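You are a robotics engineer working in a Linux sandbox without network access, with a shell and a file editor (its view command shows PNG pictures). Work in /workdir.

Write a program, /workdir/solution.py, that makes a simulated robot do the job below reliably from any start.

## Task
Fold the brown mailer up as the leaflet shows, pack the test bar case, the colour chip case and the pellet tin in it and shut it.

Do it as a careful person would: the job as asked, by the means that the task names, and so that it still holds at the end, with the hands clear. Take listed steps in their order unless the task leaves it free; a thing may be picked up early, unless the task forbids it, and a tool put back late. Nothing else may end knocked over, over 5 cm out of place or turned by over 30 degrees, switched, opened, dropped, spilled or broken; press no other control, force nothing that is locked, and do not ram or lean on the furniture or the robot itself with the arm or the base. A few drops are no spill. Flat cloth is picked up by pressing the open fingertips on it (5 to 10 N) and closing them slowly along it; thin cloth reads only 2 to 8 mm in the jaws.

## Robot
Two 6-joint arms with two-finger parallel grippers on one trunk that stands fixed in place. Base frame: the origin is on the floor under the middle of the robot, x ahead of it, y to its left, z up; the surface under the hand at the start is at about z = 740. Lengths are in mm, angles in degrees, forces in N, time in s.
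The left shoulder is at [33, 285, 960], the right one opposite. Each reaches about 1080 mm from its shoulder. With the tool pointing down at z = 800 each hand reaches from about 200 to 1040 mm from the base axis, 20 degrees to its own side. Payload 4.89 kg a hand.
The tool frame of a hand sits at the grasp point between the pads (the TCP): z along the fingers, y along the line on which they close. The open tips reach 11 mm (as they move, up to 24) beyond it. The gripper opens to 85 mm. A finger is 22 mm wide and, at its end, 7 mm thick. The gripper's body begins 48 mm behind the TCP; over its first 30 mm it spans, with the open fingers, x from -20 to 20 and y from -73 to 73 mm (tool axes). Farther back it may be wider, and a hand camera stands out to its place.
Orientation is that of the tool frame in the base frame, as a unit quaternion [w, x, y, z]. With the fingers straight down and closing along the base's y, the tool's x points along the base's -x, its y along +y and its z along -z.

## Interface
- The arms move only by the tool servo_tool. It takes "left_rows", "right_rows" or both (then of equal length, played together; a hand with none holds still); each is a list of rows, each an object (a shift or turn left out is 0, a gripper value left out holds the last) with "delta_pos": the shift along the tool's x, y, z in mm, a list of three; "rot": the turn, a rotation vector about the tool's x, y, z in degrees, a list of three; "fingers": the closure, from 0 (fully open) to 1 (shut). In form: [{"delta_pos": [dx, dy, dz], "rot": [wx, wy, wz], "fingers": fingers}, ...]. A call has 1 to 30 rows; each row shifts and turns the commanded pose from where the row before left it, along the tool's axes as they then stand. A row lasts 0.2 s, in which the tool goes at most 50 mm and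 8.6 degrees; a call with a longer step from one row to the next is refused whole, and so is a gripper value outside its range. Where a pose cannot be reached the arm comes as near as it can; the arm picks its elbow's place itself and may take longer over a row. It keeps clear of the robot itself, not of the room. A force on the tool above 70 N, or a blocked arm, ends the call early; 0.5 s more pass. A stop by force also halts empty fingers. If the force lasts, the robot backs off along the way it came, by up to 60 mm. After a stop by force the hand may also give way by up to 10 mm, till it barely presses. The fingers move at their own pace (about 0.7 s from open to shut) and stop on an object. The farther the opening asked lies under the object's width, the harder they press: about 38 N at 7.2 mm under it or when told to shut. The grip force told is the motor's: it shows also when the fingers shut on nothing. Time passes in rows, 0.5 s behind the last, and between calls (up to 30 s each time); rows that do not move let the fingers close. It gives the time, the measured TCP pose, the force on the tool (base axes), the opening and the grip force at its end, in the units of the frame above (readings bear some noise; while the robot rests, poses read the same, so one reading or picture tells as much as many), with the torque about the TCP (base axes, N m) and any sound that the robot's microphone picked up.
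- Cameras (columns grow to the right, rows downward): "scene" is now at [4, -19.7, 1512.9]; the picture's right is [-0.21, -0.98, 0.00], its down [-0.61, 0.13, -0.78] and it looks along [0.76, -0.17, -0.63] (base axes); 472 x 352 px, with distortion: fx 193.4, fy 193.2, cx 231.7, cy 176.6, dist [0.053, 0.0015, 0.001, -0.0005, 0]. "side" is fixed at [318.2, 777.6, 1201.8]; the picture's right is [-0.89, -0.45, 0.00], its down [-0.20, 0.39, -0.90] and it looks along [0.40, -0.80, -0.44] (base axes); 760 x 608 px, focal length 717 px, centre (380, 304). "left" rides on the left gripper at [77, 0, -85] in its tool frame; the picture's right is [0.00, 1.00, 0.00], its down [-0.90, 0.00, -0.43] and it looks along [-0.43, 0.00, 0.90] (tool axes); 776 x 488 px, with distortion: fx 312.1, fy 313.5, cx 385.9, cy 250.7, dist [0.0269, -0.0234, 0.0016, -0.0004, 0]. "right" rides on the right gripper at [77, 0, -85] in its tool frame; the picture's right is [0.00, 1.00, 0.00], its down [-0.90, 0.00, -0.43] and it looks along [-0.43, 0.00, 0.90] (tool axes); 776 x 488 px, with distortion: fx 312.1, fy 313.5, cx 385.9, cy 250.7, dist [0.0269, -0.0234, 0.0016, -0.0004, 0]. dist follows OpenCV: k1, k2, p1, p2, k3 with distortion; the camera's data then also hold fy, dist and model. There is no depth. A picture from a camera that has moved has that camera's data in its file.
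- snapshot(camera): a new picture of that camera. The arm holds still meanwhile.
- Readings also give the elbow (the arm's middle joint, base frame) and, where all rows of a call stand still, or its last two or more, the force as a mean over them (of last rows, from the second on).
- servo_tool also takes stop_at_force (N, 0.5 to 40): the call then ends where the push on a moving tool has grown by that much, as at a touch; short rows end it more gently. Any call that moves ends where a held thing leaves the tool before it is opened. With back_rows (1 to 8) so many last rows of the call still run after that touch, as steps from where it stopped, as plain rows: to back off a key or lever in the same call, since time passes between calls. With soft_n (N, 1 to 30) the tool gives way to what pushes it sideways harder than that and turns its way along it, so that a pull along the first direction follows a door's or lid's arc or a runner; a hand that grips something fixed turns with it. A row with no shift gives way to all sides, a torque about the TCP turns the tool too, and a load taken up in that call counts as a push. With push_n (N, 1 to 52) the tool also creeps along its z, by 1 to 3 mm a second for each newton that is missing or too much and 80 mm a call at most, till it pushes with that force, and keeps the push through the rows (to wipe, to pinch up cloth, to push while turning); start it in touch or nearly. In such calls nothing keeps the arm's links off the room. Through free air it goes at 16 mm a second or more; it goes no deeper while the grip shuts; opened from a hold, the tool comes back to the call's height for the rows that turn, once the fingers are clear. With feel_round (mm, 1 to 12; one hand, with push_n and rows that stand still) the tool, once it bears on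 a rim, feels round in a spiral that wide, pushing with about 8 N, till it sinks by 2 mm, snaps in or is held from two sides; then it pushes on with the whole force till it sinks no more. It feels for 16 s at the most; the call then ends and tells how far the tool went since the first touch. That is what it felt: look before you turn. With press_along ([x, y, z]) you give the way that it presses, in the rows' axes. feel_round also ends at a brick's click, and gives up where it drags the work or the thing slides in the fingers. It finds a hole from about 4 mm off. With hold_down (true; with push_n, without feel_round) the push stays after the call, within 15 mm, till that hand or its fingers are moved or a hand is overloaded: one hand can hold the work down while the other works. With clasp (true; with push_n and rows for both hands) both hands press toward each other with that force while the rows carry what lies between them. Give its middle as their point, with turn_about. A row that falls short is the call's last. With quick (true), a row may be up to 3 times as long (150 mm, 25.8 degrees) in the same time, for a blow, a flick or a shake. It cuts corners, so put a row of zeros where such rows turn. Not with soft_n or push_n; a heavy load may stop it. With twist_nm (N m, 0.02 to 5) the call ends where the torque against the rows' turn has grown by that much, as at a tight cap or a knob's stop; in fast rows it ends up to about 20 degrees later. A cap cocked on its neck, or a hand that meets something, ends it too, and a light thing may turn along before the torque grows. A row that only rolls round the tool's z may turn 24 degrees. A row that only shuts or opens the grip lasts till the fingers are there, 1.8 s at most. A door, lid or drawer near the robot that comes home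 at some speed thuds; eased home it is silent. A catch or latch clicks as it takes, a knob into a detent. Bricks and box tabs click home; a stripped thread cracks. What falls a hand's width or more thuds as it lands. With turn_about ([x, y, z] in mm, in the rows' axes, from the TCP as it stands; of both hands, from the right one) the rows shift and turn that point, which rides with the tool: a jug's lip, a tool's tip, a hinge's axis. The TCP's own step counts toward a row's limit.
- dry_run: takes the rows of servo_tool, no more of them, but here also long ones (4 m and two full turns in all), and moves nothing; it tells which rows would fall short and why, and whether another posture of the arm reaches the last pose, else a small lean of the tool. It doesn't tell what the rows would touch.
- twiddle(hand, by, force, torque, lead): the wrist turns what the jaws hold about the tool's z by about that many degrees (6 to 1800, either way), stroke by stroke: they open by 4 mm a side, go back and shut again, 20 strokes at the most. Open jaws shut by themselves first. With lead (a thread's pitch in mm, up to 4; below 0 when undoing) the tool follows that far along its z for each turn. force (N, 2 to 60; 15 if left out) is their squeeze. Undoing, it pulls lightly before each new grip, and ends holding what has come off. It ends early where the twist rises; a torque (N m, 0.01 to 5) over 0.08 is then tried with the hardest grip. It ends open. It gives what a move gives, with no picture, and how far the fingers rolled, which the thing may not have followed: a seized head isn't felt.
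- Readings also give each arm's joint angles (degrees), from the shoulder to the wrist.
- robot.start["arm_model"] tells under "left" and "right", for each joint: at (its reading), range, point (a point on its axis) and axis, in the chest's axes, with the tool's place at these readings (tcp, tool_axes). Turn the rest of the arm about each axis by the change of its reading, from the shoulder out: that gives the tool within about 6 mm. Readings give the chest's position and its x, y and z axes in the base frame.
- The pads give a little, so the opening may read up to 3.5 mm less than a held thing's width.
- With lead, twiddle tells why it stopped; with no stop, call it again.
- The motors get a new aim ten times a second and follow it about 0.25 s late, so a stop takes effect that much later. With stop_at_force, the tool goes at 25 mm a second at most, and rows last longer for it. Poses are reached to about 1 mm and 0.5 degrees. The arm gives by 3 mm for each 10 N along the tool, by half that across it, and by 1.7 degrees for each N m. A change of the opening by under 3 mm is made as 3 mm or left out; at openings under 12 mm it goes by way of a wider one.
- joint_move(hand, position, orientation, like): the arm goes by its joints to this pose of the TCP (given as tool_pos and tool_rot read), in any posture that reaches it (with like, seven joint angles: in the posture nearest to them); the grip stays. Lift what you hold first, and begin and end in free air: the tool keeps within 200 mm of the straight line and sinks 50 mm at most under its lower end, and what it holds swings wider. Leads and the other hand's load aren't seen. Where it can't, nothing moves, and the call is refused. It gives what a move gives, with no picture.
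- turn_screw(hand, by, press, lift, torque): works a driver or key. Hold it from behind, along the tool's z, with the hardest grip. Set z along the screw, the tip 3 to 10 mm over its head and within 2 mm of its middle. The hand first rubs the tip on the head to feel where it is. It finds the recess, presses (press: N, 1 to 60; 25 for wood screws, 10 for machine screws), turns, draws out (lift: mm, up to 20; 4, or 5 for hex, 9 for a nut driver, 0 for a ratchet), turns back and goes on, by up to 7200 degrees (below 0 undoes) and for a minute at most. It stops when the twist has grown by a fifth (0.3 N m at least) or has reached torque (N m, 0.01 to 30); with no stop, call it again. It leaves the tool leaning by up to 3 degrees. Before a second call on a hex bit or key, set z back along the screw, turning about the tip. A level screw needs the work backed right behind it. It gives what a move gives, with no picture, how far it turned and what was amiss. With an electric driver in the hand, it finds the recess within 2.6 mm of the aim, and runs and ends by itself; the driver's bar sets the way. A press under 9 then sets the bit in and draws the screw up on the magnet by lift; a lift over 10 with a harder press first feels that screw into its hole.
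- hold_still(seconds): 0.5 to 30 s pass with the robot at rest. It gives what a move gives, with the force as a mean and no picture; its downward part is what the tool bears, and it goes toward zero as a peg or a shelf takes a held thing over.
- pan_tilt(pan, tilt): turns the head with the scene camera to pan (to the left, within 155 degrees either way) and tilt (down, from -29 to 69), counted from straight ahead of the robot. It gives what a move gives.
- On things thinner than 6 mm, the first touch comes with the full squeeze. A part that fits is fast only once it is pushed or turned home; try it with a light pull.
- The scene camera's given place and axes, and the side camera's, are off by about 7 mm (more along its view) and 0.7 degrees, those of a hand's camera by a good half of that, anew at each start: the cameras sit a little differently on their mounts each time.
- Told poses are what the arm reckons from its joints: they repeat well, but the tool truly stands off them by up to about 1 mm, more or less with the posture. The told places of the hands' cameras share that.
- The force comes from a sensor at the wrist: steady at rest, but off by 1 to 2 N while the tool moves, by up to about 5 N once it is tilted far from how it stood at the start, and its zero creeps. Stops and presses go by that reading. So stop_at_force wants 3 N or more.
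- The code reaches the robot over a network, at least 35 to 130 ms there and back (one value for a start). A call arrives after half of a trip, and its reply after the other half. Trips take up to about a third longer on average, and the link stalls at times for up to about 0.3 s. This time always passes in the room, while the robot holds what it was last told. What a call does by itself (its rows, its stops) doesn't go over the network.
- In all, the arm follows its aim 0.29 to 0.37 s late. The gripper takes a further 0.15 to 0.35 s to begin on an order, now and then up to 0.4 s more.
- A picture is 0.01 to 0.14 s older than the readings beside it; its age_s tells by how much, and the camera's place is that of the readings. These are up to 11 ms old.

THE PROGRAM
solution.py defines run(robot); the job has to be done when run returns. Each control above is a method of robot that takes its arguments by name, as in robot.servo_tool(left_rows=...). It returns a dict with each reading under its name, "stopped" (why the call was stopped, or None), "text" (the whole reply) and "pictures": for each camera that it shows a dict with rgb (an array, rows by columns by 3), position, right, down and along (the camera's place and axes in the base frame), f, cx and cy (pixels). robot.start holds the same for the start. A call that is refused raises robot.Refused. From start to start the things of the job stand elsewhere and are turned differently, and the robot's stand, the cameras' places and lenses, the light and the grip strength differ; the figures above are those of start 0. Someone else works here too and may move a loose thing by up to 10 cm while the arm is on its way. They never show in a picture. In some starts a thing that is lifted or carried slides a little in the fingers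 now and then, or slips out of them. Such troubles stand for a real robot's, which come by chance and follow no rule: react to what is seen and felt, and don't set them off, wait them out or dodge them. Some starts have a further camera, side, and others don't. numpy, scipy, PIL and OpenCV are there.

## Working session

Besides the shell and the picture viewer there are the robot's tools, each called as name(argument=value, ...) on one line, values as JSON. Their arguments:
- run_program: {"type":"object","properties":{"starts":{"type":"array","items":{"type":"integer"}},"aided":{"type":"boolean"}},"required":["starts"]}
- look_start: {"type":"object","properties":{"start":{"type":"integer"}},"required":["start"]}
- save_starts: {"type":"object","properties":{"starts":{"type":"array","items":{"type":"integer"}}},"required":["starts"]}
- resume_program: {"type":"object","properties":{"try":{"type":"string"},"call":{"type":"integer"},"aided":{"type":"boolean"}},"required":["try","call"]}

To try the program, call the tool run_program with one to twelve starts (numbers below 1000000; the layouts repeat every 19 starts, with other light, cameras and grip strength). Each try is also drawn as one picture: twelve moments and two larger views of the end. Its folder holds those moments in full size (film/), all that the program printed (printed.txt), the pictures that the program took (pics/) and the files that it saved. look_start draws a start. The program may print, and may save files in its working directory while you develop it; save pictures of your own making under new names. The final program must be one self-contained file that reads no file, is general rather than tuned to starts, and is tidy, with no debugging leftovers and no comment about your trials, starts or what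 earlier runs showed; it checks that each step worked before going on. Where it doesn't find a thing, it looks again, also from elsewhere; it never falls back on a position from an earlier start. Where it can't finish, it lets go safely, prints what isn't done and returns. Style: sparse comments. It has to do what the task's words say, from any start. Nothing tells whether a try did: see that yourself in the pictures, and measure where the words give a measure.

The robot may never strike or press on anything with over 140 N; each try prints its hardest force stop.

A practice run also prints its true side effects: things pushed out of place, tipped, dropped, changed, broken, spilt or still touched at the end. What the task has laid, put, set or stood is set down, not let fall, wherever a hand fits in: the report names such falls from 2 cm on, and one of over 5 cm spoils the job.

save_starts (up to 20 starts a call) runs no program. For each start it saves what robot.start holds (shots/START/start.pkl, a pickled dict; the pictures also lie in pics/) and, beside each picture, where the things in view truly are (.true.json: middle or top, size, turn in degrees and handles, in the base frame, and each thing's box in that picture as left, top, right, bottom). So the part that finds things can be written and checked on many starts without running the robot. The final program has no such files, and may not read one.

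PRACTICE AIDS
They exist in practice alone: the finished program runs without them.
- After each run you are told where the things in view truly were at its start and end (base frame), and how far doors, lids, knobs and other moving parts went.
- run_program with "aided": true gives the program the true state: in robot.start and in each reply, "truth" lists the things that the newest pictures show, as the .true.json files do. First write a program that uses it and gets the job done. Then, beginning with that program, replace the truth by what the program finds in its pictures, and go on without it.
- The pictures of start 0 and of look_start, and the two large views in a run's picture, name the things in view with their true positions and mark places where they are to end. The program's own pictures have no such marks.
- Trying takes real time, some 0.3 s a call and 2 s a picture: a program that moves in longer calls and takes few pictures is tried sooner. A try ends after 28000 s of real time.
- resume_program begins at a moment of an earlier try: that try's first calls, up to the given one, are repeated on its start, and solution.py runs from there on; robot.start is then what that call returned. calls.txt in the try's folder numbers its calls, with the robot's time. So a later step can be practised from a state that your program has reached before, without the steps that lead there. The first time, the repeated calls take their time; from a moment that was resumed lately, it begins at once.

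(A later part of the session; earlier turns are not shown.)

```bash
cd /workdir; cat dev/see.py
```

```text
def mirrored(half):
    return half + [(-u, v) for u, v in reversed(half)]


def blank():
    """The flat mailer: for each panel its parent, a point and the axis of its crease, and its outline."""
    panels = {
        'base': (None, None, None, mirrored([(98.3, -56.5), (98.3, 56.5)])),
        'front': ('base', -56.5 * Y, -X, mirrored([(7, -111), (12, -119.7), (95.5, -119.7), (95.5, -56.5)])),
        'back': ('base', 56.5 * Y, X, mirrored([(95.5, 56.5), (95.5, 119.6)])),
        'lid': ('back', 119.6 * Y, X, mirrored([(87.5, 119.6), (87.5, 229)])),
        'tuck': ('lid', 229 * Y, X, mirrored([(82.4, 229), (82.4, 266), (79, 277), (72, 283.5), (62, 286.6)]))}
    ear = [(95, 60), (144, 60), (147.8, 65), (147.8, 102), (123, 115.7), (95, 117.5)]
    wing = [(87, 121.5), (101, 126), (114, 134), (126, 146.5), (141.3, 168.5), (141.3, 204.3), (87, 223)]
    inner = [(168.2, 53.7), (229.8, 51), (229.8, 41), (232, 39), (232, 21), (229.8, 19)]
    for side in SIDES:
        hand = hand_of(side)
        for name, parent, crease, outline in (
                ('front ear', 'front', 95, [(u, -v) for u, v in ear]),
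                ('back ear', 'back', 95, ear),
                ('wall', 'base', 98.3, [(98.3, -58), (161.3, -58), (161.3, 58), (98.3, 58)]),
                ('top', hand + ' wall', 161.3, [(161.3, -54), (168.2, -54), (168.2, 54), (161.3, 54)]),
                ('inner', hand + ' top', 168.2, inner + [(u, -v) for u, v in reversed(inner)]),
                ('wing', 'lid', 87, wing)):
            panels[f'{hand} {name}'] = parent, side * crease * X, -side * Y, [(side * u, v) for u, v in outline]
    return panels


PANELS = blank()
BAR, CHIPS, TIN = 'test bar case', 'colour chip case', 'pellet tin'
SIZES = {BAR: (92, 44, 18), CHIPS: (78, 50, 17), TIN: (52, 52, 18)}
MIDDLE = vec(0, 47, 0)
Thing = namedtuple('Thing', 'place yaw')
MOUNTS = {hand: [f'{hand} camera {i}' for i in range(6)] for hand in HANDS}


def edge_marks(outline):
    """Points along an outline, each with its outward normal."""
    corners = np.array(outline, float)
    turn = np.sign(cv2.contourArea(corners.astype(np.float32), True))
    marks = []
    for a, b in zip(corners, np.roll(corners, -1, 0)):
        length, d = np.linalg.norm(b - a), unit(b - a)
        if length > 15:
            marks += [(*(a + d * t), turn * d[1], -turn * d[0]) for t in span(4, length - 4, 5)]
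    return np.array(marks)


MARKS = {name: edge_marks(panel[3]) for name, panel in PANELS.items()}


def placed(state):
    """Axes and origin of each panel in the base frame."""
    frames = {}
    for name, (parent, point, axis, _) in PANELS.items():
        if parent is None:
            frames[name] = rot(Z, state['yaw']), vec(state['x'], state['y'], state['z'] + CARD / 2)
        else:
            (R, t), D = frames[parent], rot(axis, state[name])
            frames[name] = R @ D, t + R @ (point - D @ point)
    return frames


def sample(image, px):
    px = px.astype(np.float32)
    return cv2.remap(np.float32(image), px[..., 0], px[..., 1], cv2.INTER_LINEAR)


def grid(middle, half_x, half_y, step, z):
    x, y = (m + np.arange(-half, half, step) for m, half in zip(middle, (half_x, half_y)))
    return np.stack(np.broadcast_arrays(x[None], y[:, None], z), -1).astype(float)


def disc(width):
    return cv2.getStructuringElement(cv2.MORPH_ELLIPSE, (2 * round(width / 2) + 1,) * 2)


class Picture:
    def __init__(self, camera, data):
        self.camera, self.data, self.rgb = camera, data, data['rgb'].astype(np.float32)
        self.position = vec(*data['position'])
        self.axes = np.array([data['right'], data['down'], data['along']], float).T
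        self.free = np.ones(self.rgb.shape[:2], bool)
        if camera in HANDS:
            self.free[int(data['cy']) + 55:] = False

    def balance(self, white):
        """Sorts the pixels into card and table, given the table's colour."""
        self.colour = self.rgb / np.float32(white)
        r, g, b = cv2.split(cv2.GaussianBlur(self.colour, (0, 0), 0.8))
        self.light = (r + g + b) / 3 + 1e-3
        self.warmth = self.colour[..., 0] - self.colour[..., 2]
        self.card = (r - b > 0.27 * self.light) & (r - g > 0.15 * self.light) & (self.light > 0.1) & self.free
        self.table = (abs(r - b) < 0.2 * self.light) & (abs(r - g) < 0.12 * self.light) & (self.light > 0.5) & self.free

    def brightest(self, state):
        """The colour of the table top, which is the lightest large thing in a wide view."""
        px = self.project(grid((760, 0), 200, 480, 10, state['z']), state)
        rgb = sample(self.rgb, px)[sample(self.free, px) > 0.9]
        low, high = np.percentile(rgb[:, 2], (55, 85))
        return np.median(rgb[(rgb[:, 2] >= low) & (rgb[:, 2] <= high)], 0)

    def eye(self, state):
        if self.camera not in MOUNTS:
            return self.position, self.axes
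        fix = vec(*(state[k] for k in MOUNTS[self.camera]))
        return self.position + self.axes @ fix[:3], self.axes @ cv2.Rodrigues(np.radians(fix[3:]))[0]

    def project(self, points, state):
        position, axes = self.eye(state)
        p, data = (points - position) @ axes, self.data
        depth = np.maximum(p[..., 2], 1e-3)
        x, y = np.clip(p[..., 0] / depth, -1.8, 1.8), np.clip(p[..., 1] / depth, -1.4, 1.4)
        k1, k2, p1, p2, k3 = data.get('dist', [0] * 5)
        r2 = np.minimum(x * x + y * y, 2.6)
        grow = 1 + r2 * (k1 + r2 * (k2 + r2 * k3))
        x, y = x * grow + 2 * p1 * x * y + p2 * (r2 + 2 * x * x), y * grow + 2 * p2 * x * y + p1 * (r2 + 2 * y * y)
        return np.stack([data['f'] * x + data['cx'], data.get('fy', data['f']) * y + data['cy']], -1)

    def face(self, frame, flat):
        """Points on the side of a panel that this camera sees."""
        R, t = frame
        return np.asarray(flat) @ R[:, :2].T + t + R[:, 2] * np.sign((self.position - t) @ R[:, 2]) * CARD / 2

    def silhouette(self, state, frames):
        mask = np.zeros(self.free.shape, np.uint8)
        for name, panel in PANELS.items():
            px = self.project(self.face(frames[name], panel[3]), state)
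            cv2.fillPoly(mask, [np.round(px * 8).astype(np.int32)], 1, shift=3)
        return mask

    def edges(self, state, frames, within):
        """Finds the card's edge near each mark on the outline: marks, their normals and the edge's offset."""
        mask = self.silhouette(state, frames).astype(np.float32)
        steps = np.arange(-within - 5, within + 5.1, 0.5)
        found, tried = {}, 0
        for name, marks in MARKS.items():
            at = lambda flat: self.project(self.face(frames[name], flat), state)
            px, along = at(marks[:, :2]), at(marks[:, :2] + marks[:, [3, 2]] * (-1, 1))
            normal = (along - px)[:, ::-1] * (1, -1)
            normal /= np.linalg.norm(normal, axis=1, keepdims=True) + 1e-9
            normal *= np.sign(((at(marks[:, :2] + marks[:, 2:]) - px) * normal).sum(1))[:, None]
            line = lambda image, d: sample(image, px[:, None] + normal[:, None] * d[:, None])
            outer = (line(mask, vec(2, 4, 7)).max(1) < 0.5) & (line(mask, vec(-2, -4)).min(1) > 0.5)
            outer &= line(self.free, vec(-5, 5)).min(1) > 0.9
            if not outer.any():
                continue
            card, table, warmth = (line(image, steps) for image in (self.card, self.table, self.warmth))
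            fall = np.maximum(warmth[:, :-2] - warmth[:, 2:], 0)
            rows = []
            for i in np.flatnonzero(outer):
                ends = [k for k in np.flatnonzero((card[i, :-1] >= 0.5) & (card[i, 1:] < 0.5))
                        if 9 < k < len(steps) - 10 and card[i, k - 5] > 0.5 and table[i, k + 9] > 0.5]
                tried += card[i].mean() > 0.9 or table[i].max() > 0.5
                if ends:
                    k = min(ends, key=lambda k: abs(steps[k]))
                    weight = fall[i, k - 6:k + 4] ** 2 + 1e-9
                    offset = weight @ steps[k - 5:k + 5] / weight.sum()
                    rows.append((*marks[i, :2], *normal[i], px[i] @ normal[i] + offset))
            if rows:
                found[name] = np.array(rows)
        return found, tried


def settle(state, errors, loose, scale, rounds=3):
    """Robust least squares over the loose entries of a state; loose maps each to its guess and spread."""
    keys = list(loose)
    guess, spread = np.array([loose[k] for k in keys], float).T
    for _ in range(rounds):
        e = errors(state)
        J = np.array([(errors({**state, k: state[k] + 0.02}) - e) / 0.02 for k in keys]).T
        weight = 0.3 / (1 + (e / scale) ** 2)
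        off = (vec(*(state[k] for k in keys)) - guess) / spread ** 2
        step = np.linalg.solve(J.T @ (J * weight[:, None]) + np.diag(spread ** -2), J.T @ (e * weight) + off)
        state = {**state, **{k: state[k] - d for k, d in zip(keys, step)}}
    return state


def fit(pictures, state, spreads, searches=(12, 6, 3, 2)):
    """Lays the mailer's outline on the pictures; gives the state and the share of the outline that was met."""
    loose = {k: (state[k], s) for k, s in spreads.items()}
    for within in searches:
        frames = placed(state)
        edges = [picture.edges(state, frames, within) for picture in pictures]

        def errors(state):
            frames = placed(state)
            return np.concatenate([(picture.project(picture.face(frames[name], rows[:, :2]), state) * rows[:, 2:4]).sum(1)
                                   - rows[:, 4] for picture, (found, _) in zip(pictures, edges) for name, rows in found.items()])
        if sum(len(rows) for found, _ in edges for rows in found.values()) < 20:
            return state, 0.0
        state = settle(state, errors, loose, within / 4)
    return state, np.count_nonzero(abs(errors(state)) < 1.2) / sum(tried for _, tried in edges)


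def misfit(pictures, state):
    """The number of pixels that speak against a state, less those that speak for it."""
    frames = placed(state)
    masks = [(picture, picture.silhouette(state, frames).view(bool)) for picture in pictures]
    return sum(np.count_nonzero(mask & picture.table) - np.count_nonzero(mask & picture.card) for picture, mask in masks)


def scan(pictures, state, key):
    """Tries angles for one crease and keeps the best; a change has to pay."""
    cost = lambda angle: misfit(pictures, {**state, key: angle}) + 8 * abs(angle - state[key])
    return {**state, key: min([state[key], *range(-45, 91 if key == 'lid' else 126, 5)], key=cost)}


def find_edge(picture, state):
    """How far ahead the table begins."""
    points = grid((600, 0), 330, 420, 3, state['z'])
    top = sample(picture.table | picture.card & (picture.light > 0.45), picture.project(points, state)) > 0.5
    top = cv2.morphologyEx(np.uint8(top), cv2.MORPH_OPEN, np.ones((1, 15), np.uint8))
    return float(np.median(points[0, top.argmax(1), 0]))


def middle_of(state):
    return vec(state['x'], state['y'], state['z']) + rot(Z, state['yaw']) @ MIDDLE


def laid(state, middle, yaw):
    """The state with the blank's middle at another place."""
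    x, y, _ = middle - rot(Z, yaw) @ MIDDLE
    return {**state, 'x': x, 'y': y, 'yaw': yaw}


def hunt(pictures, state, turns=(0,)):
    """Searches for a mailer that is not where it was thought to be, setting out from each of the turns."""
    def rated(middle, yaw):
        trial = laid(state, middle, yaw)
        return misfit(pictures, trial), yaw, middle

    def descend(turn):
        best = rated(middle_of(state), state['yaw'] + turn)
        for size in (48, 24, 12, 5):
            for _ in range(6):
                cost, yaw, middle = best
                around = [rated(middle + d * shift, yaw + d * spin) for d in (-size, size) for shift, spin in ((X, 0), (Y, 0), (0, 0.25))]
                best = min(best, *around, key=lambda trial: trial[0])
                if best[0] == cost:
                    break
        return best
    _, yaw, middle = min(map(descend, turns), key=lambda trial: trial[0])
    return laid(state, middle, wrap(yaw))


def find_blank(picture, state):
    """The place of the flat mailer, roughly, or None."""
    points = grid((740, 0), 420, 520, 4, state['z'])
    card = sample(picture.card & (picture.light > 0.4), picture.project(points, state)) > 0.5
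    count, labels, stats, _ = cv2.connectedComponentsWithStats(np.uint8(card))
    if count < 2 or stats[1:, 4].max() * 16 < 40000:
        return None
    return hunt([picture], laid(state, points[labels == 1 + stats[1:, 4].argmax()].mean(0), 0), range(0, 360, 20))


def find_case(picture, state, name, points):
    length, width, height = SIZES[name]
    r, g, b = cv2.split(cv2.GaussianBlur(picture.colour, (0, 0), 0.6))
    tint = np.minimum(b - g, b - r) / 0.3 if name == BAR else np.minimum(g - r, g - b) / 0.17
    tint *= (picture.light > 0.1) / picture.light
    step = points[0, 1, 0] - points[0, 0, 0]
    shadows = []
    for z in (1, height - 1):
        seen = sample(tint, picture.project(points + z * Z, state))
        # Thin strips go, for the labels of the other things have a blue band.
        mask = cv2.morphologyEx(np.uint8(seen > 0.65), cv2.MORPH_OPEN, disc(8 / step))
        count, labels = cv2.connectedComponents(cv2.dilate(mask, np.ones((int(46 / step),) * 2, np.uint8)))
        strong = np.bincount(labels[(mask > 0) & (seen > 1)], minlength=count)
        if strong.max() * step ** 2 < 300:
            return None
        hull = cv2.convexHull(cv2.findNonZero(mask * (labels == strong.argmax())))
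        shadows.append(cv2.fillConvexPoly(np.zeros_like(mask), hull, 1) > 0)
    # What the case covers both at its foot and at its top is its footprint.
    inside = points[shadows[0] & shadows[1]][:, :2]
    if len(inside) * step ** 2 < 0.4 * length * width:
        return None
    (x, y), (a, b), turn = cv2.minAreaRect(np.float32(inside))
    return Thing(vec(x, y, state['z']), turn if a > b else turn + 90)


def find_tin(picture, state, points):
    """The bare lid mirrors the room, so the tin is known by a faint circle round a white label with a coloured band."""
    step = points[0, 1, 0] - points[0, 0, 0]
    length, _, height = SIZES[TIN]
    px = picture.project(points + height * Z, state)
    blur = lambda image, mm: cv2.GaussianBlur(image, (0, 0), mm / step)
    mean = lambda image, weights: cv2.filter2D(image, -1, weights / np.abs(weights).sum())
    colour = blur(sample(picture.colour, px), 0.8)
    light = colour.mean(2) + 0.05
    layers = np.log(light), np.ptp(colour, axis=2) / light
    n = int(length / 2 / step) + 3
    y, x = np.mgrid[-n:n + 1, -n:n + 1] * step
    top = np.hypot(x, y) < length / 2 - 2
    spreads = [np.sqrt(mean(layer ** 2, top) - mean(layer, top) ** 2 + 0.05 ** 2) for layer in layers]

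    def label(turn):
        c, s = cs(turn)
        along, across = abs(x * c + y * s), y * c - x * s
        paper = (along < 20) & (abs(across) < 13.7)
        band = paper & (across > 8.7)
        text = (along < 9) & (abs(across - 2.5) < 4.5) | (along < 16) & (abs(across + 7.5) < 2.5)
        wanted = [top * (w - w[top].mean()) / w[top].std() / top.sum() for w in (0.6 * paper - 0.7 * band - 0.7 * text, 1.0 * band)]
        return np.prod([np.maximum(cv2.filter2D(layer, -1, w), 0) / s for layer, w, s in zip(layers, wanted, spreads)], 0)
    down, across = np.gradient(layers[0], step)
    strength = blur(across ** 2 + down ** 2, 1.2) + 0.02 ** 2
    ring, angle = np.exp(-(np.hypot(x, y) - length / 2) ** 2), 2 * np.arctan2(y, x)
    rim = (mean(blur(across ** 2 - down ** 2, 1.2) / strength, ring * np.cos(angle))
           + mean(blur(2 * across * down, 1.2) / strength, ring * np.sin(angle)))
    score = np.max([label(turn) for turn in range(0, 360, 10)], 0) * rim
    score *= (mean(layers[1], top) < 0.22) & (mean(sample(picture.free, px), top) > 0.99)
    best = np.unravel_index(score.argmax(), score.shape)
    return Thing(points[best], None) if score[best] > 0.32 else None


def find_thing(picture, state, name, points):
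    return find_tin(picture, state, points) if name == TIN else find_case(picture, state, name, points)


def find_spots(picture, state, points):
    """Rough places of the things to pack: the bluest spot, the greenest, and a grey one that is darker than the table."""
    step = points[0, 1, 0] - points[0, 0, 0]
    mean = lambda image, mm: cv2.filter2D(np.float32(image), -1, disc(mm / step) / disc(mm / step).sum(),
                                          borderType=cv2.BORDER_REPLICATE)
    px = picture.project(points + 12 * Z, state)
    seen = sample(picture.free, px) > 0.99
    colour, light = sample(picture.colour, px), sample(picture.light, px)
    r, g, b = cv2.split(mean(colour, 80) / (mean(light, 80)[..., None] + 0.05))
    card = cv2.dilate(np.uint8(sample(picture.card, px) > 0.5), disc(10 / step)) > 0
    dark = np.clip(1 - light / (cv2.morphologyEx(light, cv2.MORPH_CLOSE, disc(90 / step)) + 1e-3), 0, 0.4) * ~card
    blue, green = 2 * np.minimum(b - g, b - r), 4 * np.minimum(g - r, g - b)
    grey = 3 * (mean(dark, 60) - mean(dark, 130)) - 3 * np.maximum(np.maximum(blue, green) - 0.03, 0)
    grey -= 10 * mean(light < 0.25, 100) + (mean(light, 130) < 0.55)
    spots = {}
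    for name, score in ((BAR, blue), (CHIPS, green), (TIN, grey)):
        best = np.unravel_index((score * seen).argmax(), score.shape)
        if score[best] > 0.1:
            spots[name] = points[best]
    return spots


class Eyes:
    """Knows where the mailer is, how far each crease is bent and how the hands' cameras truly sit."""

    def __init__(self, robot):
        self.robot, self.whites = robot, {}
        self.state = dict.fromkeys([*PANELS, *MOUNTS['left'], *MOUNTS['right'], 'x', 'y', 'yaw'], 0.0)
        self.state['z'] = 740.0

    def take(self, camera):
        picture = Picture(camera, self.robot.snapshot(camera=camera)['pictures'][camera])
        if camera not in self.whites:
            self.whites[camera] = picture.brightest(self.state)
        picture.balance(self.whites[camera])
        return picture

    def calibrate(self, pictures):
        spreads = {'x': 20, 'y': 20, 'yaw': 10}
        state, _ = fit(pictures, hunt(pictures[:2], self.state, (-15, 0, 15)), spreads, (16, 8))
        for keys in MOUNTS.values():
            spreads.update(zip(keys, (3, 3, 7, 0.4, 0.4, 0.4)))
        state, share = fit(pictures, state, spreads, (12, 6, 3, 2, 2))
        if share < 0.65:
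            raise Trouble('the mailer was not made out')
        self.state = state

    def track(self, pictures, expected):
        """Measures the mailer anew and tells whether that worked."""
        guess = {**self.state, **expected}
        spreads = {'x': 5, 'y': 5, 'yaw': 3, **{k: 6 for k in PANELS if k in expected or abs(guess[k]) > 3}}

        def refine(state):
            for key in expected:
                state = scan(pictures, state, key)
            return fit(pictures, state, spreads)
        state, share = refine(guess)
        if share < 0.7:
            state, share = max((state, share), refine(hunt(pictures, guess, range(-50, 51, 25))), key=lambda result: result[1])
        if share > 0.4:
            self.state = state
        return share > 0.4
```

```bash
cd /workdir; sed -n '/STEP pack the test bar/,$p' runs/048_start69/log.txt | cut -c1-220 | head -120
```

```text
STEP pack the test bar case call 279 t=680
   c 280 servo t=684 r:[ 33.2 -24.1 117.3] F=[ 0.1 -0.2  0.8] o=0.0 
   c 281 servo t=686 r:[270.  -49.6 232.8] F=[-0.3  0.5  0.8] o=40.0 
   c 282 servo t=689 l:[-176.6   51.7  288.1] F=[-2.7 -1.1  2.9] o=85.1 r:[176.5  52.2 289.1] F=[-0.5  1.3 -1.5] o=85.1 
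  look #284 q=0.70 at=[631.7  -1.1 -90.7] err=[0.7 0.9 0.3] LBE=84/90
   c 285 servo t=692 r:[269.8 -50.  232.1] F=[-0.2 -0.1  1.4] o=39.6 
   c 286 servo t=694 l:[-384.2  173.   262. ] F=[-0.   0.4  0.5] o=85.1 
  see 287 test (array([-385. ,  179.2]), np.True_) (array([1.5, 0.7]), -0.2, 749.0, 0)
   c 288 servo t=698 l:[-381.8  177.   101. ] F=[0.4 0.7 0.6] o=70.3 
  see 289 test (array([-385.5,  179.1]), np.True_) (array([1.3, 1.2]), -0.2, 749.0, 0)
   c 290 servo t=700 l:[-381.1  177.4   45.7] F=[0.4 0.3 0.3] o=70.3 
   c 291 servo t=702 l:[-381.1  177.1   21.4] F=[0.6 0.5 0.8] o=70.3 
   c 292 servo t=704 l:[-380.9  177.    26.2] F=[1.  0.4 0.1] o=44.0 
   c 293 servo t=709 l:[-199.2  -26.   112.5] F=[ 0.5  0.2 -0.3] o=44.0 
   c 294 servo t=712 l:[-19.2  -2.2 112. ] F=[0.2 0.4 0.2] o=44.0 
   c 295 servo t=715 l:[-19.1  -1.1  39.3] F=[0.2 0.6 0.6] o=44.0 
   c 296 servo t=718 l:[-19.2  -1.3  29.4] F=[0.3 0.3 1.7] o=44.0 touch
   c 297 servo t=720 l:[-19.2  -1.4  29.4] F=[-0.1  0.2  0.4] o=51.1 
   c 298 servo t=721 l:[-19.2  -1.5  69.2] F=[0.2 0.2 0.9] o=51.1 
   c 299 servo t=723 l:[-20.3 -51.6 278.8] F=[0.1 0.5 0. ] o=51.1 
   c 300 servo t=724 r:[269.8 -49.9 233.1] F=[-0.1 -0.3  1.6] o=39.6 
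   c 301 servo t=727 l:[21.5 -1.4 66. ] F=[-0.3  0.8  1.2] o=0.0 
   c 302 servo t=731 l:[-13.6  -1.5  34. ] F=[-0.   1.   0.5] o=0.0 
   c 303 servo t=733 l:[-14.1 -55.  273.4] F=[ 0.6  1.  -0.1] o=0.0 
   c 304 servo t=735 l:[-20.   45.4 249.2] F=[-0.3 -0.   0.2] o=85.1 
  see 305 test (array([-63.7,   3.4]), np.True_) (array([0.8, 1.5]), 0.0, 752.0, 0)
STEP pack the colour chip case call 305 t=735
   c 306 servo t=737 l:[-177.    51.7  288.3] F=[-1.9 -1.4  2.6] o=85.1 r:[177.1  52.  287.4] F=[-0.1  1.  -1.3] o=85.1 
  look #308 q=0.77 at=[632.4  -1.2 -90.8] err=[1.4 0.8 0.2] LBE=84/90
   c 309 servo t=740 r:[269.6 -50.5 233. ] F=[-0.5 -0.1  1.4] o=40.0 
   c 310 servo t=743 l:[-499.9  187.6  280.8] F=[0.2 0.6 0.7] o=85.1 
  see 311 colo (array([-502.8,  257. ]), np.True_) (array([2. , 0.2]), -0.0, 748.0, 0)
   c 312 servo t=746 l:[-500.2  257.3  100.3] F=[0.8 0.8 0.3] o=76.2 
  see 313 colo (array([-503.2,  256.4]), np.True_) (array([1.4, 0.6]), -0.0, 748.0, 0)
   c 314 servo t=747 l:[-500.3  256.6   45.5] F=[1.  0.3 0.7] o=76.2 
   c 315 servo t=749 l:[-500.5  257.3   20.3] F=[0.4 0.9 0.7] o=76.2 
   c 316 servo t=752 l:[-499.5  256.4   26.7] F=[0.2 0.5 0.3] o=50.0 
   c 317 servo t=758 l:[-199.8  -24.6  110.9] F=[ 0.7  1.  -0.8] o=50.0 
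   c 318 servo t=761 l:[ 19.9  -0.7 109.2] F=[0.2 0.7 0.1] o=50.0 
   c 319 servo t=765 l:[19.8 -0.1 42.8] F=[0.2 1.2 0.8] o=50.0 touch
pack the colour chip case: the colour chip case met something on its way down
   c 320 hold_ t=766 l:[19.8 -0.1 42.8] F=[0.3 0.5 0.5] o=50.0 r:[269.6 -50.4 232.9] F=[-0.3 -0.3  2.2] o=40.0 
   c 321 servo t=773 l:[-465.   236.5  111.3] F=[ 0.9  0.7 -0.2] o=50.0 
   c 322 servo t=774 l:[-500.6  254.9   38.6] F=[0.3 0.1 5.6] o=50.0 
   c 323 servo t=776 l:[-500.6  254.9   38.7] F=[0.5 1.  1.5] o=50.0 touch
   c 324 servo t=778 l:[-500.6  254.9   38.8] F=[0.5 0.7 0.6] o=59.9 
   c 325 servo t=779 l:[-500.4  254.    78.4] F=[0.5 1.2 0. ] o=59.9 
   c 326 servo t=782 l:[-491.5  245.7  147.3] F=[0.5 0.6 0. ] o=59.9 
   c 327 servo t=784 l:[-491.6  245.3  269.6] F=[ 0.4  0.6 -0.2] o=59.9 
   c 328 servo t=787 l:[-271.6  -51.8  231.8] F=[-0.3  0.1  0.4] o=40.0 
   c 329 servo t=788 r:[269.6 -50.3 233. ] F=[ 0.4 -0.6  1.1] o=40.0 
   c 330 servo t=790 l:[-177.    52.2  288.5] F=[-2.2 -1.7  2.7] o=85.1 r:[176.8  52.3 287.2] F=[-0.4  0.5 -1.4] o=85.1 
  look #332 q=0.82 at=[750.7 136.1 -98.7] err=[0.7 3.1 0.3] front=85/89 LBE=84/90
   c 333 servo t=795 l:[-365.7  125.1  279.6] F=[0.4 0.6 0.2] o=85.1 
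  see 334 colo (array([-367.2,  195.2]), np.True_) (array([2.2, 0.2]), 0.3, 748.0, 0)
   c 335 servo t=799 l:[-363.9  193.3   98.9] F=[ 0.5 -0.3  0.3] o=76.2 
  see 336 colo (array([-368.1,  194.6]), np.True_) (array([1.6, 1. ]), 0.5, 748.0, 0)
   c 337 servo t=800 l:[-363.9  193.3   43.7] F=[0.6 0.5 0.6] o=76.2 
   c 338 servo t=802 l:[-364.1  193.4   18.5] F=[1.1 0.3 0.7] o=76.2 
   c 339 servo t=804 l:[-364.1  192.6   25.2] F=[ 0.9  0.3 -0.4] o=50.0 
  !! STOP 340 stopped in row 16 (left hand): the held thing left the tool; the commanded pose is now the measured one
   c 340 servo t=808 l:[-210.6  -10.6   50.1] F=[0.2 0.9 0.8] o=42.2 touch
pack the colour chip case: stopped in row 16 (left hand): the held thing left the tool; the commanded pose is now the measured one
   c 341 hold_ t=809 l:[-210.4  -10.7   49.9] F=[0.4 0.9 0.5] o=42.2 r:[307.9 -18.  287.4] F=[-0.3  0.4 -0.7] o=85.1 
   c 342 servo t=812 l:[-209.4  -23.   119.2] F=[0.1 0.7 0. ] o=42.2 
   c 343 servo t=814 l:[-209.7  -23.2  271.9] F=[ 0.4  0.5 -0.1] o=42.2 
   c 344 servo t=816 l:[-270.5  -50.   232.9] F=[ 0.3 -0.3  0.3] o=39.2 
   c 345 servo t=818 r:[270.6 -50.3 233.3] F=[ 0.3 -0.2  1.8] o=40.3 
   c 346 servo t=820 l:[-176.1   51.4  287.9] F=[-2.1 -1.2  2.5] o=84.7 r:[175.9  52.  287. ] F=[-0.4  0.1 -1.2] o=85.1 
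  look #348 q=0.77 at=[751.  134.2 -98.5] err=[1.  1.2 0.5] 
   c 349 servo t=823 r:[270.  -49.9 233.3] F=[0.  0.1 1.3] o=39.6 
   c 350 servo t=825 l:[-368.9  125.5  280.1] F=[0.5 0.3 0.5] o=84.7 
  see 351 colo (array([-252.3,   57.7]), np.True_) (array([15.7,  1.6]), 0.3, 748.0, 0)
   c 352 servo t=827 l:[-251.9   95.1  250.9] F=[-0.5 -0.4  0.2] o=84.7 
  see 353 colo (array([-251.6,   43.2]), np.True_) (array([1.2, 0.8]), 0.3, 748.0, 0)
   c 354 servo t=830 l:[-250.6   40.7   99.1] F=[0.3 0.6 0.3] o=75.8 
  see 355 colo (array([-251.8,   44.2]), np.True_) (array([2.2, 1.1]), 0.3, 748.0, 0)
   c 356 servo t=831 l:[-250.7   40.9   44.3] F=[0.2 0.1 0.5] o=75.8 
   c 357 servo t=833 l:[-250.9   41.1   19. ] F=[0.9 0.2 1.2] o=75.8 
   c 358 servo t=836 l:[-249.9   40.    25.3] F=[0.4 0.7 0.7] o=50.0 
   c 359 servo t=838 l:[-199.8  -25.2  110.1] F=[ 0.3  0.2 -0.4] o=50.0 
   c 360 servo t=842 l:[ 20.3  -1.6 110.3] F=[-0.2  0.3  0.5] o=50.0 
   c 361 servo t=844 l:[19.9 -1.1 89.7] F=[-0.2  0.1  1.4] o=50.0 touch
pack the colour chip case: the colour chip case met something on its way down
   c 362 hold_ t=845 l:[19.9 -1.1 89.7] F=[-0.2 -0.2  1.2] o=50.0 r:[270.  -49.9 233.2] F=[-0.  -0.6  1.3] o=39.6 
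   c 363 servo t=849 l:[-250.8   38.5   35.7] F=[ 0.8 -0.   0.3] o=50.0 
   c 364 servo t=851 l:[-251.    39.4   25.4] F=[-0.1  0.4  1.4] o=50.0 touch
   c 365 servo t=853 l:[-251.    39.4   25.4] F=[0.1 0.4 0.6] o=59.9 
   c 366 servo t=855 l:[-251.3   39.6   65.5] F=[-0.1  0.6 -0.3] o=59.9 
   c 367 servo t=857 l:[-248.9   26.8  133.8] F=[-0.1  0.1  0.5] o=59.9 
   c 368 servo t=859 l:[-248.9   27.4  269.6] F=[0.  0.5 0.1] o=60.3 
   c 369 servo t=861 l:[-270.6  -49.   233.7] F=[-0.4  0.7  0.4] o=40.3 
   c 370 servo t=862 r:[270.  -49.9 233.3] F=[ 0.3 -0.3  1.5] o=39.6 
   c 371 servo t=864 l:[-176.3   51.2  287.6] F=[-3.4 -1.3  2.7] o=85.1 r:[175.9  51.1 287.3] F=[-0.4  0.6 -1.5] o=85.1 
  look #373 q=0.78 at=[751.2 134.1 -98.6] err=[1.2 1.1 0.4] 
   c 374 servo t=867 r:[270.6 -50.  232.7] F=[-0.  -0.3  1.5] o=40.3 
   c 375 servo t=869 l:[-250.8   82.8  249.2] F=[0. 0. 0.] o=85.1 
  see 376 colo (array([-252.3,   42.7]), np.True_) (array([1.7, 0.4]), -0.7, 748.0, 0)
   c 377 servo t=872 l:[-251.2   39.7   99. ] F=[0.2 0.4 0.1] o=75.8 
  see 378 colo (array([-252.6,   43.4]), np.True_) (array([2.4, 0.7]), -0.1, 748.0, 0)
   c 379 servo t=873 l:[-251.    40.    44.4] F=[0.2 0.7 1. ] o=75.8 
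   c 380 servo t=875 l:[-251.5   40.1   19.5] F=[0.2 0.4 0.7] o=75.8 
   c 381 servo t=878 l:[-251.5   38.8   25. ] F=[ 0.3 -0.  -0.4] o=50.0 
   c 382 servo t=880 l:[-199.6  -25.6  110. ] F=[ 0.4  0.3 -0.9] o=50.0 
   c 383 servo t=884 l:[ 20.2  -1.2 110.2] F=[0.1 0.5 0.3] o=50.0 
   c 384 servo t=886 l:[20.  -0.2 89.7] F=[0.2 1.  0.9] o=50.0 touch
pack the colour chip case: the colour chip case met something on its way down
   c 385 hold_ t=887 l:[20.1 -0.2 89.7] F=[-0.1  0.7  0.6] o=50.0 r:[270.6 -49.9 232.6] F=[ 0.1 -0.3  2.2] o=40.3 
   c 386 servo t=891 l:[-252.3   38.    35.2] F=[0.3 1.2 0. ] o=50.0 
   c 387 servo t=893 l:[-252.2   38.    25.3] F=[0.4 0.8 1.3] o=50.0 touch
   c 388 servo t=895 l:[-252.2   38.    25.3] F=[0.6 0.7 1. ] o=59.9 
   c 389 servo t=897 l:[-252.3   38.    64.8] F=[0.  0.2 0.3] o=59.9 
   c 390 servo t=899 l:[-249.2   25.6  134. ] F=[0.3 1.  0.1] o=59.9 
   c 391 servo t=901 l:[-249.2   26.1  269. ] F=[ 0.6  0.9 -0.5] o=59.9 
   c 392 servo t=903 l:[-270.4  -48.6  233.4] F=[ 0.4 -0.   0.5] o=40.0 
   c 393 servo t=904 r:[270.6 -49.9 232.7] F=[-0.1 -0.3  1.2] o=40.3 
   c 394 servo t=906 l:[-177.    51.5  287.5] F=[-2.5 -1.4  2.6] o=85.1 r:[176.2  51.6 287.2] F=[-0.5  0.9 -0.9] o=85.1 
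  look #396 q=0.79 at=[751.  134.1 -98.5] err=[1.  1.1 0.5] 
   c 397 servo t=909 r:[270.6 -49.3 233.3] F=[ 0.2 -0.   1.8] o=39.6 
   c 398 servo t=911 l:[-251.3   82.7  249.4] F=[-0.4 -0.9  0.8] o=85.1 
```

View /workdir/runs/048_start69/film.png

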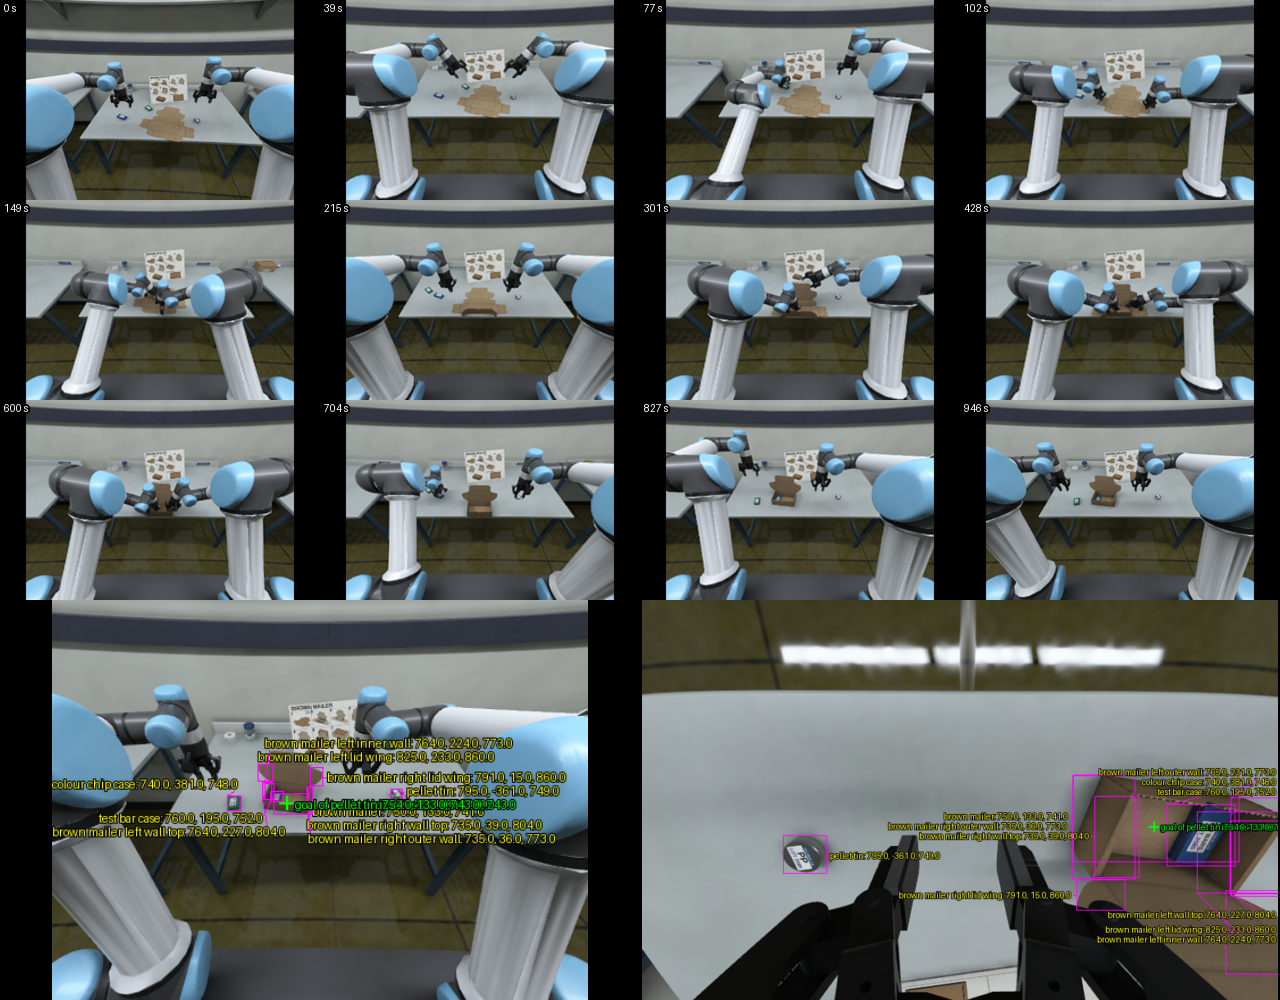

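```bash
cd /workdir; sed -n 316,324p runs/048_start69/calls.txt | cut -c1-400; grep -l "on its way down" runs/*/log.txt; for d in runs/048*; do echo "== $d"; grep -v "^   c \|^  look\|^  see\|^STEP\|^  z\|^  cal\|^  spots\|SOUND\|left the tool" $d/log.txt | cut -c1-150; done; ls runs/048_start69/pics | tail -60 | tr '\n' ' '
```

```text
316 751.9 s servo_tool
317 758.0 s servo_tool
318 761.1 s servo_tool
319 764.9 s servo_tool
320 766.0 s hold_still
321 772.6 s servo_tool
322 774.5 s servo_tool
323 775.7 s servo_tool
324 777.8 s servo_tool
runs/044_start20/log.txt
runs/048_start69/log.txt
== runs/048_start59
The mailer is folded, packed and shut.
END t=1075 real=1483
== runs/048_start60
lock the right inner wall: not yet done
The mailer is folded, packed and shut.
END t=1058 real=1547
== runs/048_start61
The mailer is folded, packed and shut.
END t=1053 real=1519
== runs/048_start62
The mailer is folded, packed and shut.
END t=1032 real=1492
== runs/048_start63
The mailer is folded, packed and shut.
END t=1130 real=1522
== runs/048_start64
pack the test bar case: the test bar case was not gripped squarely
The mailer is folded, packed and shut.
END t=1116 real=1534
== runs/048_start65
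lock the left inner wall: not yet done
The mailer is folded, packed and shut.
END t=1180 real=1774
== runs/048_start66
The mailer is folded, packed and shut.
END t=1027 real=1549
== runs/048_start68
The mailer is folded, packed and shut.
END t=1047 real=1553
== runs/048_start69
pack the colour chip case: the colour chip case met something on its way down
pack the colour chip case: the colour chip case met something on its way down
pack the colour chip case: the colour chip case met something on its way down
pack the colour chip case: the colour chip case met something on its way down
Not done: could not pack the colour chip case; the steps after it are left undone too.
END t=946 real=1371
== runs/048_start70
make room beside the colour chip case: a finger met something beside the colour chip case
The mailer is folded, packed and shut.
END t=1137 real=1556
== runs/048_start74
make room beside the colour chip case: the colour chip case was not gripped squarely
The mailer is folded, packed and shut.
END t=1107 real=1573
284_right.json 284_right.png 301_right.json 301_right.png 310_left.json 310_left.png 326_left.json 326_left.png 330_left.json 330_left.png 331_right.json 331_right.png 334_left.json 334_left.png 336_left.json 336_left.png 353_left.json 353_left.png 355_left.json 355_left.png 356_right.json 356_right.png 360_left.json 360_left.png 362_left.json 362_left.png 381_left.json 381_left.png 382_right.json 382_right.png 384_left.json 384_left.png 386_left.json 386_left.png 397_left.json 397_left.png 398_right.json 398_right.png 401_left.json 401_left.png 404_left.json 404_left.png 406_left.json 406_left.png 423_left.json 423_left.png 424_right.json 424_right.png 427_left.json 427_left.png 430_left.json 430_left.png 447_left.json 447_left.png 448_right.json 448_right.png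 451_left.json 451_left.png 453_left.json 453_left.png 
```

```bash
cd /workdir; cat tmp/v2.py tmp/c2.py; cat dev/dry.py; cat tmp/d5.py; sed -n 322,340p dev/job.py
```

```text
# nth snapshot -> file
import sys,glob,re
from PIL import Image
def pic(run,call):
    C=open(f'/workdir/runs/{run}/calls.txt').read().split('\n')
    sn=[int(re.match(r'\s*(\d+)',l)[1]) for l in C if 'snapshot' in l]
    f=sorted(x for x in glob.glob(f'/workdir/runs/{run}/pics/*png') if '/000_' not in x)
    return f[sn.index(call)]
if __name__=='__main__':
    ims=[Image.open(pic(a.split('@')[0],int(a.split('@')[1]))).crop((230,40,550,300)).resize((640,520),Image.LANCZOS) for a in sys.argv[1:]]
    W=Image.new('RGB',(640*len(ims),520)); [W.paste(i,(640*k,0)) for k,i in enumerate(ims)]; W.save('/workdir/tmp/v2.png')
import glob,re,json,pickle,sys,cv2
from PIL import Image
g={}; exec(''.join(open(f'/workdir/dev/{f}.py').read() for f in ('core','see')),g); globals().update({k:v for k,v in g.items() if not k.startswith('__')})
def get(run,n):
    d='runs/'+run
    sn=[int(re.match(r'\s*(\d+)',l)[1]) for l in open(d+'/calls.txt') if 'snapshot' in l]
    f=sorted(x for x in glob.glob(d+'/pics/*png') if '/000_' not in x)
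    lk=[x for x in pickle.load(open(d+'/looks.pkl','rb')) if x[0]<n][-1]; fn=f[sn.index(n)]; cam=fn[:-4].split('_')[-1]
    data=json.load(open(fn[:-3]+'json')); data['rgb']=np.array(Image.open(fn).convert('RGB'))
    P=Picture(cam,data); P.balance(lk[5][cam]); return P,lk[3]
if __name__=='__main__':
  rows=[]
  for a,name in (('044_start31@305',BAR),('046_start56@418',BAR),('046_start50@329',CHIPS),('044_start20@357',CHIPS),('046_start43@370',CHIPS)):
    P,st=get(a.split('@')[0],int(a.split('@')[1]))
    px=P.project(grid((st['x'],st['y']),70,110,.9,st['z']+19),st)
    r,g_,b=cv2.split(cv2.GaussianBlur(P.colour,(0,0),.6)); tint=np.minimum(b-g_,b-r) if name==BAR else np.minimum(g_-r,g_-b)
    t=sample(tint/P.light,px); L=sample(P.light,px)
    im=np.clip(sample(P.colour,px)*400,0,255); th=.3 if name==BAR else .17
    m=np.dstack([(t>th)*255,(t>th*.6)*255,(L>.1)*255])
    core=cv2.erode(np.uint8(t>th*.5),np.ones((5,5),np.uint8))>0
    print(a,np.percentile(t[core],(5,25,50,75)).round(2),np.percentile(L[core],(5,25,50,75)).round(2))
    rows.append(np.concatenate([im,m],0))
  Image.fromarray(np.uint8(np.concatenate(rows,1))).resize((1560,980)).save('tmp/c2.png')
# offline: way points of the real steps against the panel model
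import sys,types
src=''.join(open(f'/workdir/dev/{f}.py').read() for f in ('core','see','job')); exec(src)
M=types.ModuleType('m'); exec(open('/workdir/dev/model.py').read(),M.__dict__)
class FA(Arms):
    def __init__(s):
        s.origin,s.axes=np.zeros(3),np.eye(3); s.clicks=0; s.aim={hand_of(d):home(d)[:2] for d in SIDES}; s.g=dict.fromkeys(HANDS,40); s.rec=[]
    def wait(s,t): pass
    def sync(s,*h): pass
    def set_frame(s,*a): pass
    def measured(s,h): return s.aim[h]
    def gap(s,h): return s.g[h]
    def force(s,h): return vec(0,0,0)
    def move(s,ways,step=40,turn=8,rest=0,laden=False,**o):
        for rows,now,i in s.plan(ways,6,5):
            for h in ways:
                if 'fingers' in rows[h]: s.g[h]=OPEN*(1-rows[h]['fingers'])
                s.rec.append((h,*now[h],s.g[h]))
            s.aim.update(now)
        return False
    def feel(s,h,by,*a,**k):
        if s.floor is None: s.shift(h,by*.5); return True
        t=s.fingertip(h); by=vec(*by); n=min(1,(t[2]-s.floor)/-by[2]); s.shift(h,by*n); return n<1
    def press(s,*a): pass
class FJ(Folding):
    def __init__(s,**st):
        s.arms=FA(); s.eyes=types.SimpleNamespace(state={**dict.fromkeys(PANELS,0.),'x':0,'y':0,'z':0,'yaw':0,**st}); s.up=Z; s.holder=None; s.way_out=[]; s.places={}; s.load=None; s.arms.floor=None
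    def look(s,e=None): pass
    def preload(s,side,at,*a): s.go(side,at(3)); return 3
    def floor_at(s,side,p,R,out): s.go(side,pad(p+50*Z,R,out),pad(p,R,out)); return 0
    def hold(s,side,spot,*a,**k):
        s.arms.floor=spot[2]; Bench.hold(s,side,spot,*a,**k); s.arms.floor=None
def check(tag,J,ang,keys=('lid','tuck','LW','RW'),lim=16,skip=''):
    o={}; hg=999; last={}
    for n,(h,p,R,g) in enumerate(J.arms.rec):
        last[h]=(p,R,g)
        if len(last)==2 and n%3==0: hg=min(hg,M.handgap(*last.values()))
        for k,d in M.clear(p,R,g,ang,lim).items():
            a,b=k.split(':')
            if (keys is None or a in keys) and b not in skip and d<o.get(h[0]+'.'+k,(99,))[0]: o[h[0]+'.'+k]=(d,tuple(np.int32(p+R[:,2]*reach(g)).tolist()))
    print(tag,'hands',round(hg),{k:v for k,v in o.items()}); J.arms.rec=[]
exec(open('/workdir/dev/dry.py').read())
for side,n in ((1,'R'),(-1,'L')):
    h=hand_of(side)
    J=FJ(back=89,lid=0,**{h+' wall':90,h+' top':90,h+' inner':90}); J.inner_wall(side,1)
    A={'F':90,'B':89,'lid':0,**{m+k:90 for m in 'LR' for k in ('FE','BE')},'LO':45,'RO':45,'LT':3,'LI':20,'RT':3,'RI':20}
    A.update({n+'O':45,n+'T':50,n+'I':70})
    rec=J.arms.rec; 
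    k=[i for i,r in enumerate(rec) if r[0]==h and abs(r[3]-70)<.1]
    hold=[r for r in rec if r[0]!=h][-1:]
    for i in k[::2]:
        _,p,R,g=rec[i]; f=p+R[:,2]*reach(g)+R[:,1]*np.sign(R[:,1]@(side*X))*g/2
        a=np.degrees(np.arctan2(f[2]-1.3,abs(f[0])-98.3))
        A[n+'O']=max(42,a+1.7) if abs(f[0])<150 else 42
        print(n,np.int32(f),round(A[n+'O']),{k:v for k,v in M.clear(p,R,g,A,8).items()},round(M.handgap(hold[0][1:],(p,R,g))))
    def put_aside(self, name, attempt):
        thing = self.seek(name)
        if self.in_the_way(name, thing.place, 75):
            shift = self.local(self.parking(name, thing.place)) - self.local(thing.place)
            side = self.pick(name, thing)
            p, R = self.arms.at(hand_of(side))
            self.carry(name, side, [(p + 24 * Z, R, None), (p + shift + 24 * Z, R, None), (p + shift + 8 * Z, R, None)])
            self.set_down(side, 8, 16)
            self.arms.shift(hand_of(side), 150 * Z)
            self.places[name] = thing.place + self.arms.axes @ shift
            thing = self.seek(name)
        return not self.in_the_way(name, thing.place, 75)

    def slide(self, x):
        """Slides the blank along its route as far as one hold of two fingertips allows."""
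        route = self.route(x)[:16]
        spots = [spot for name, spot in PRESS_SPOTS if abs(self.state[name]) < 5]
        tracks = [np.array([middle + rot(Z, yaw) @ (spot - MIDDLE) for middle, yaw in route]) for spot in spots]
```

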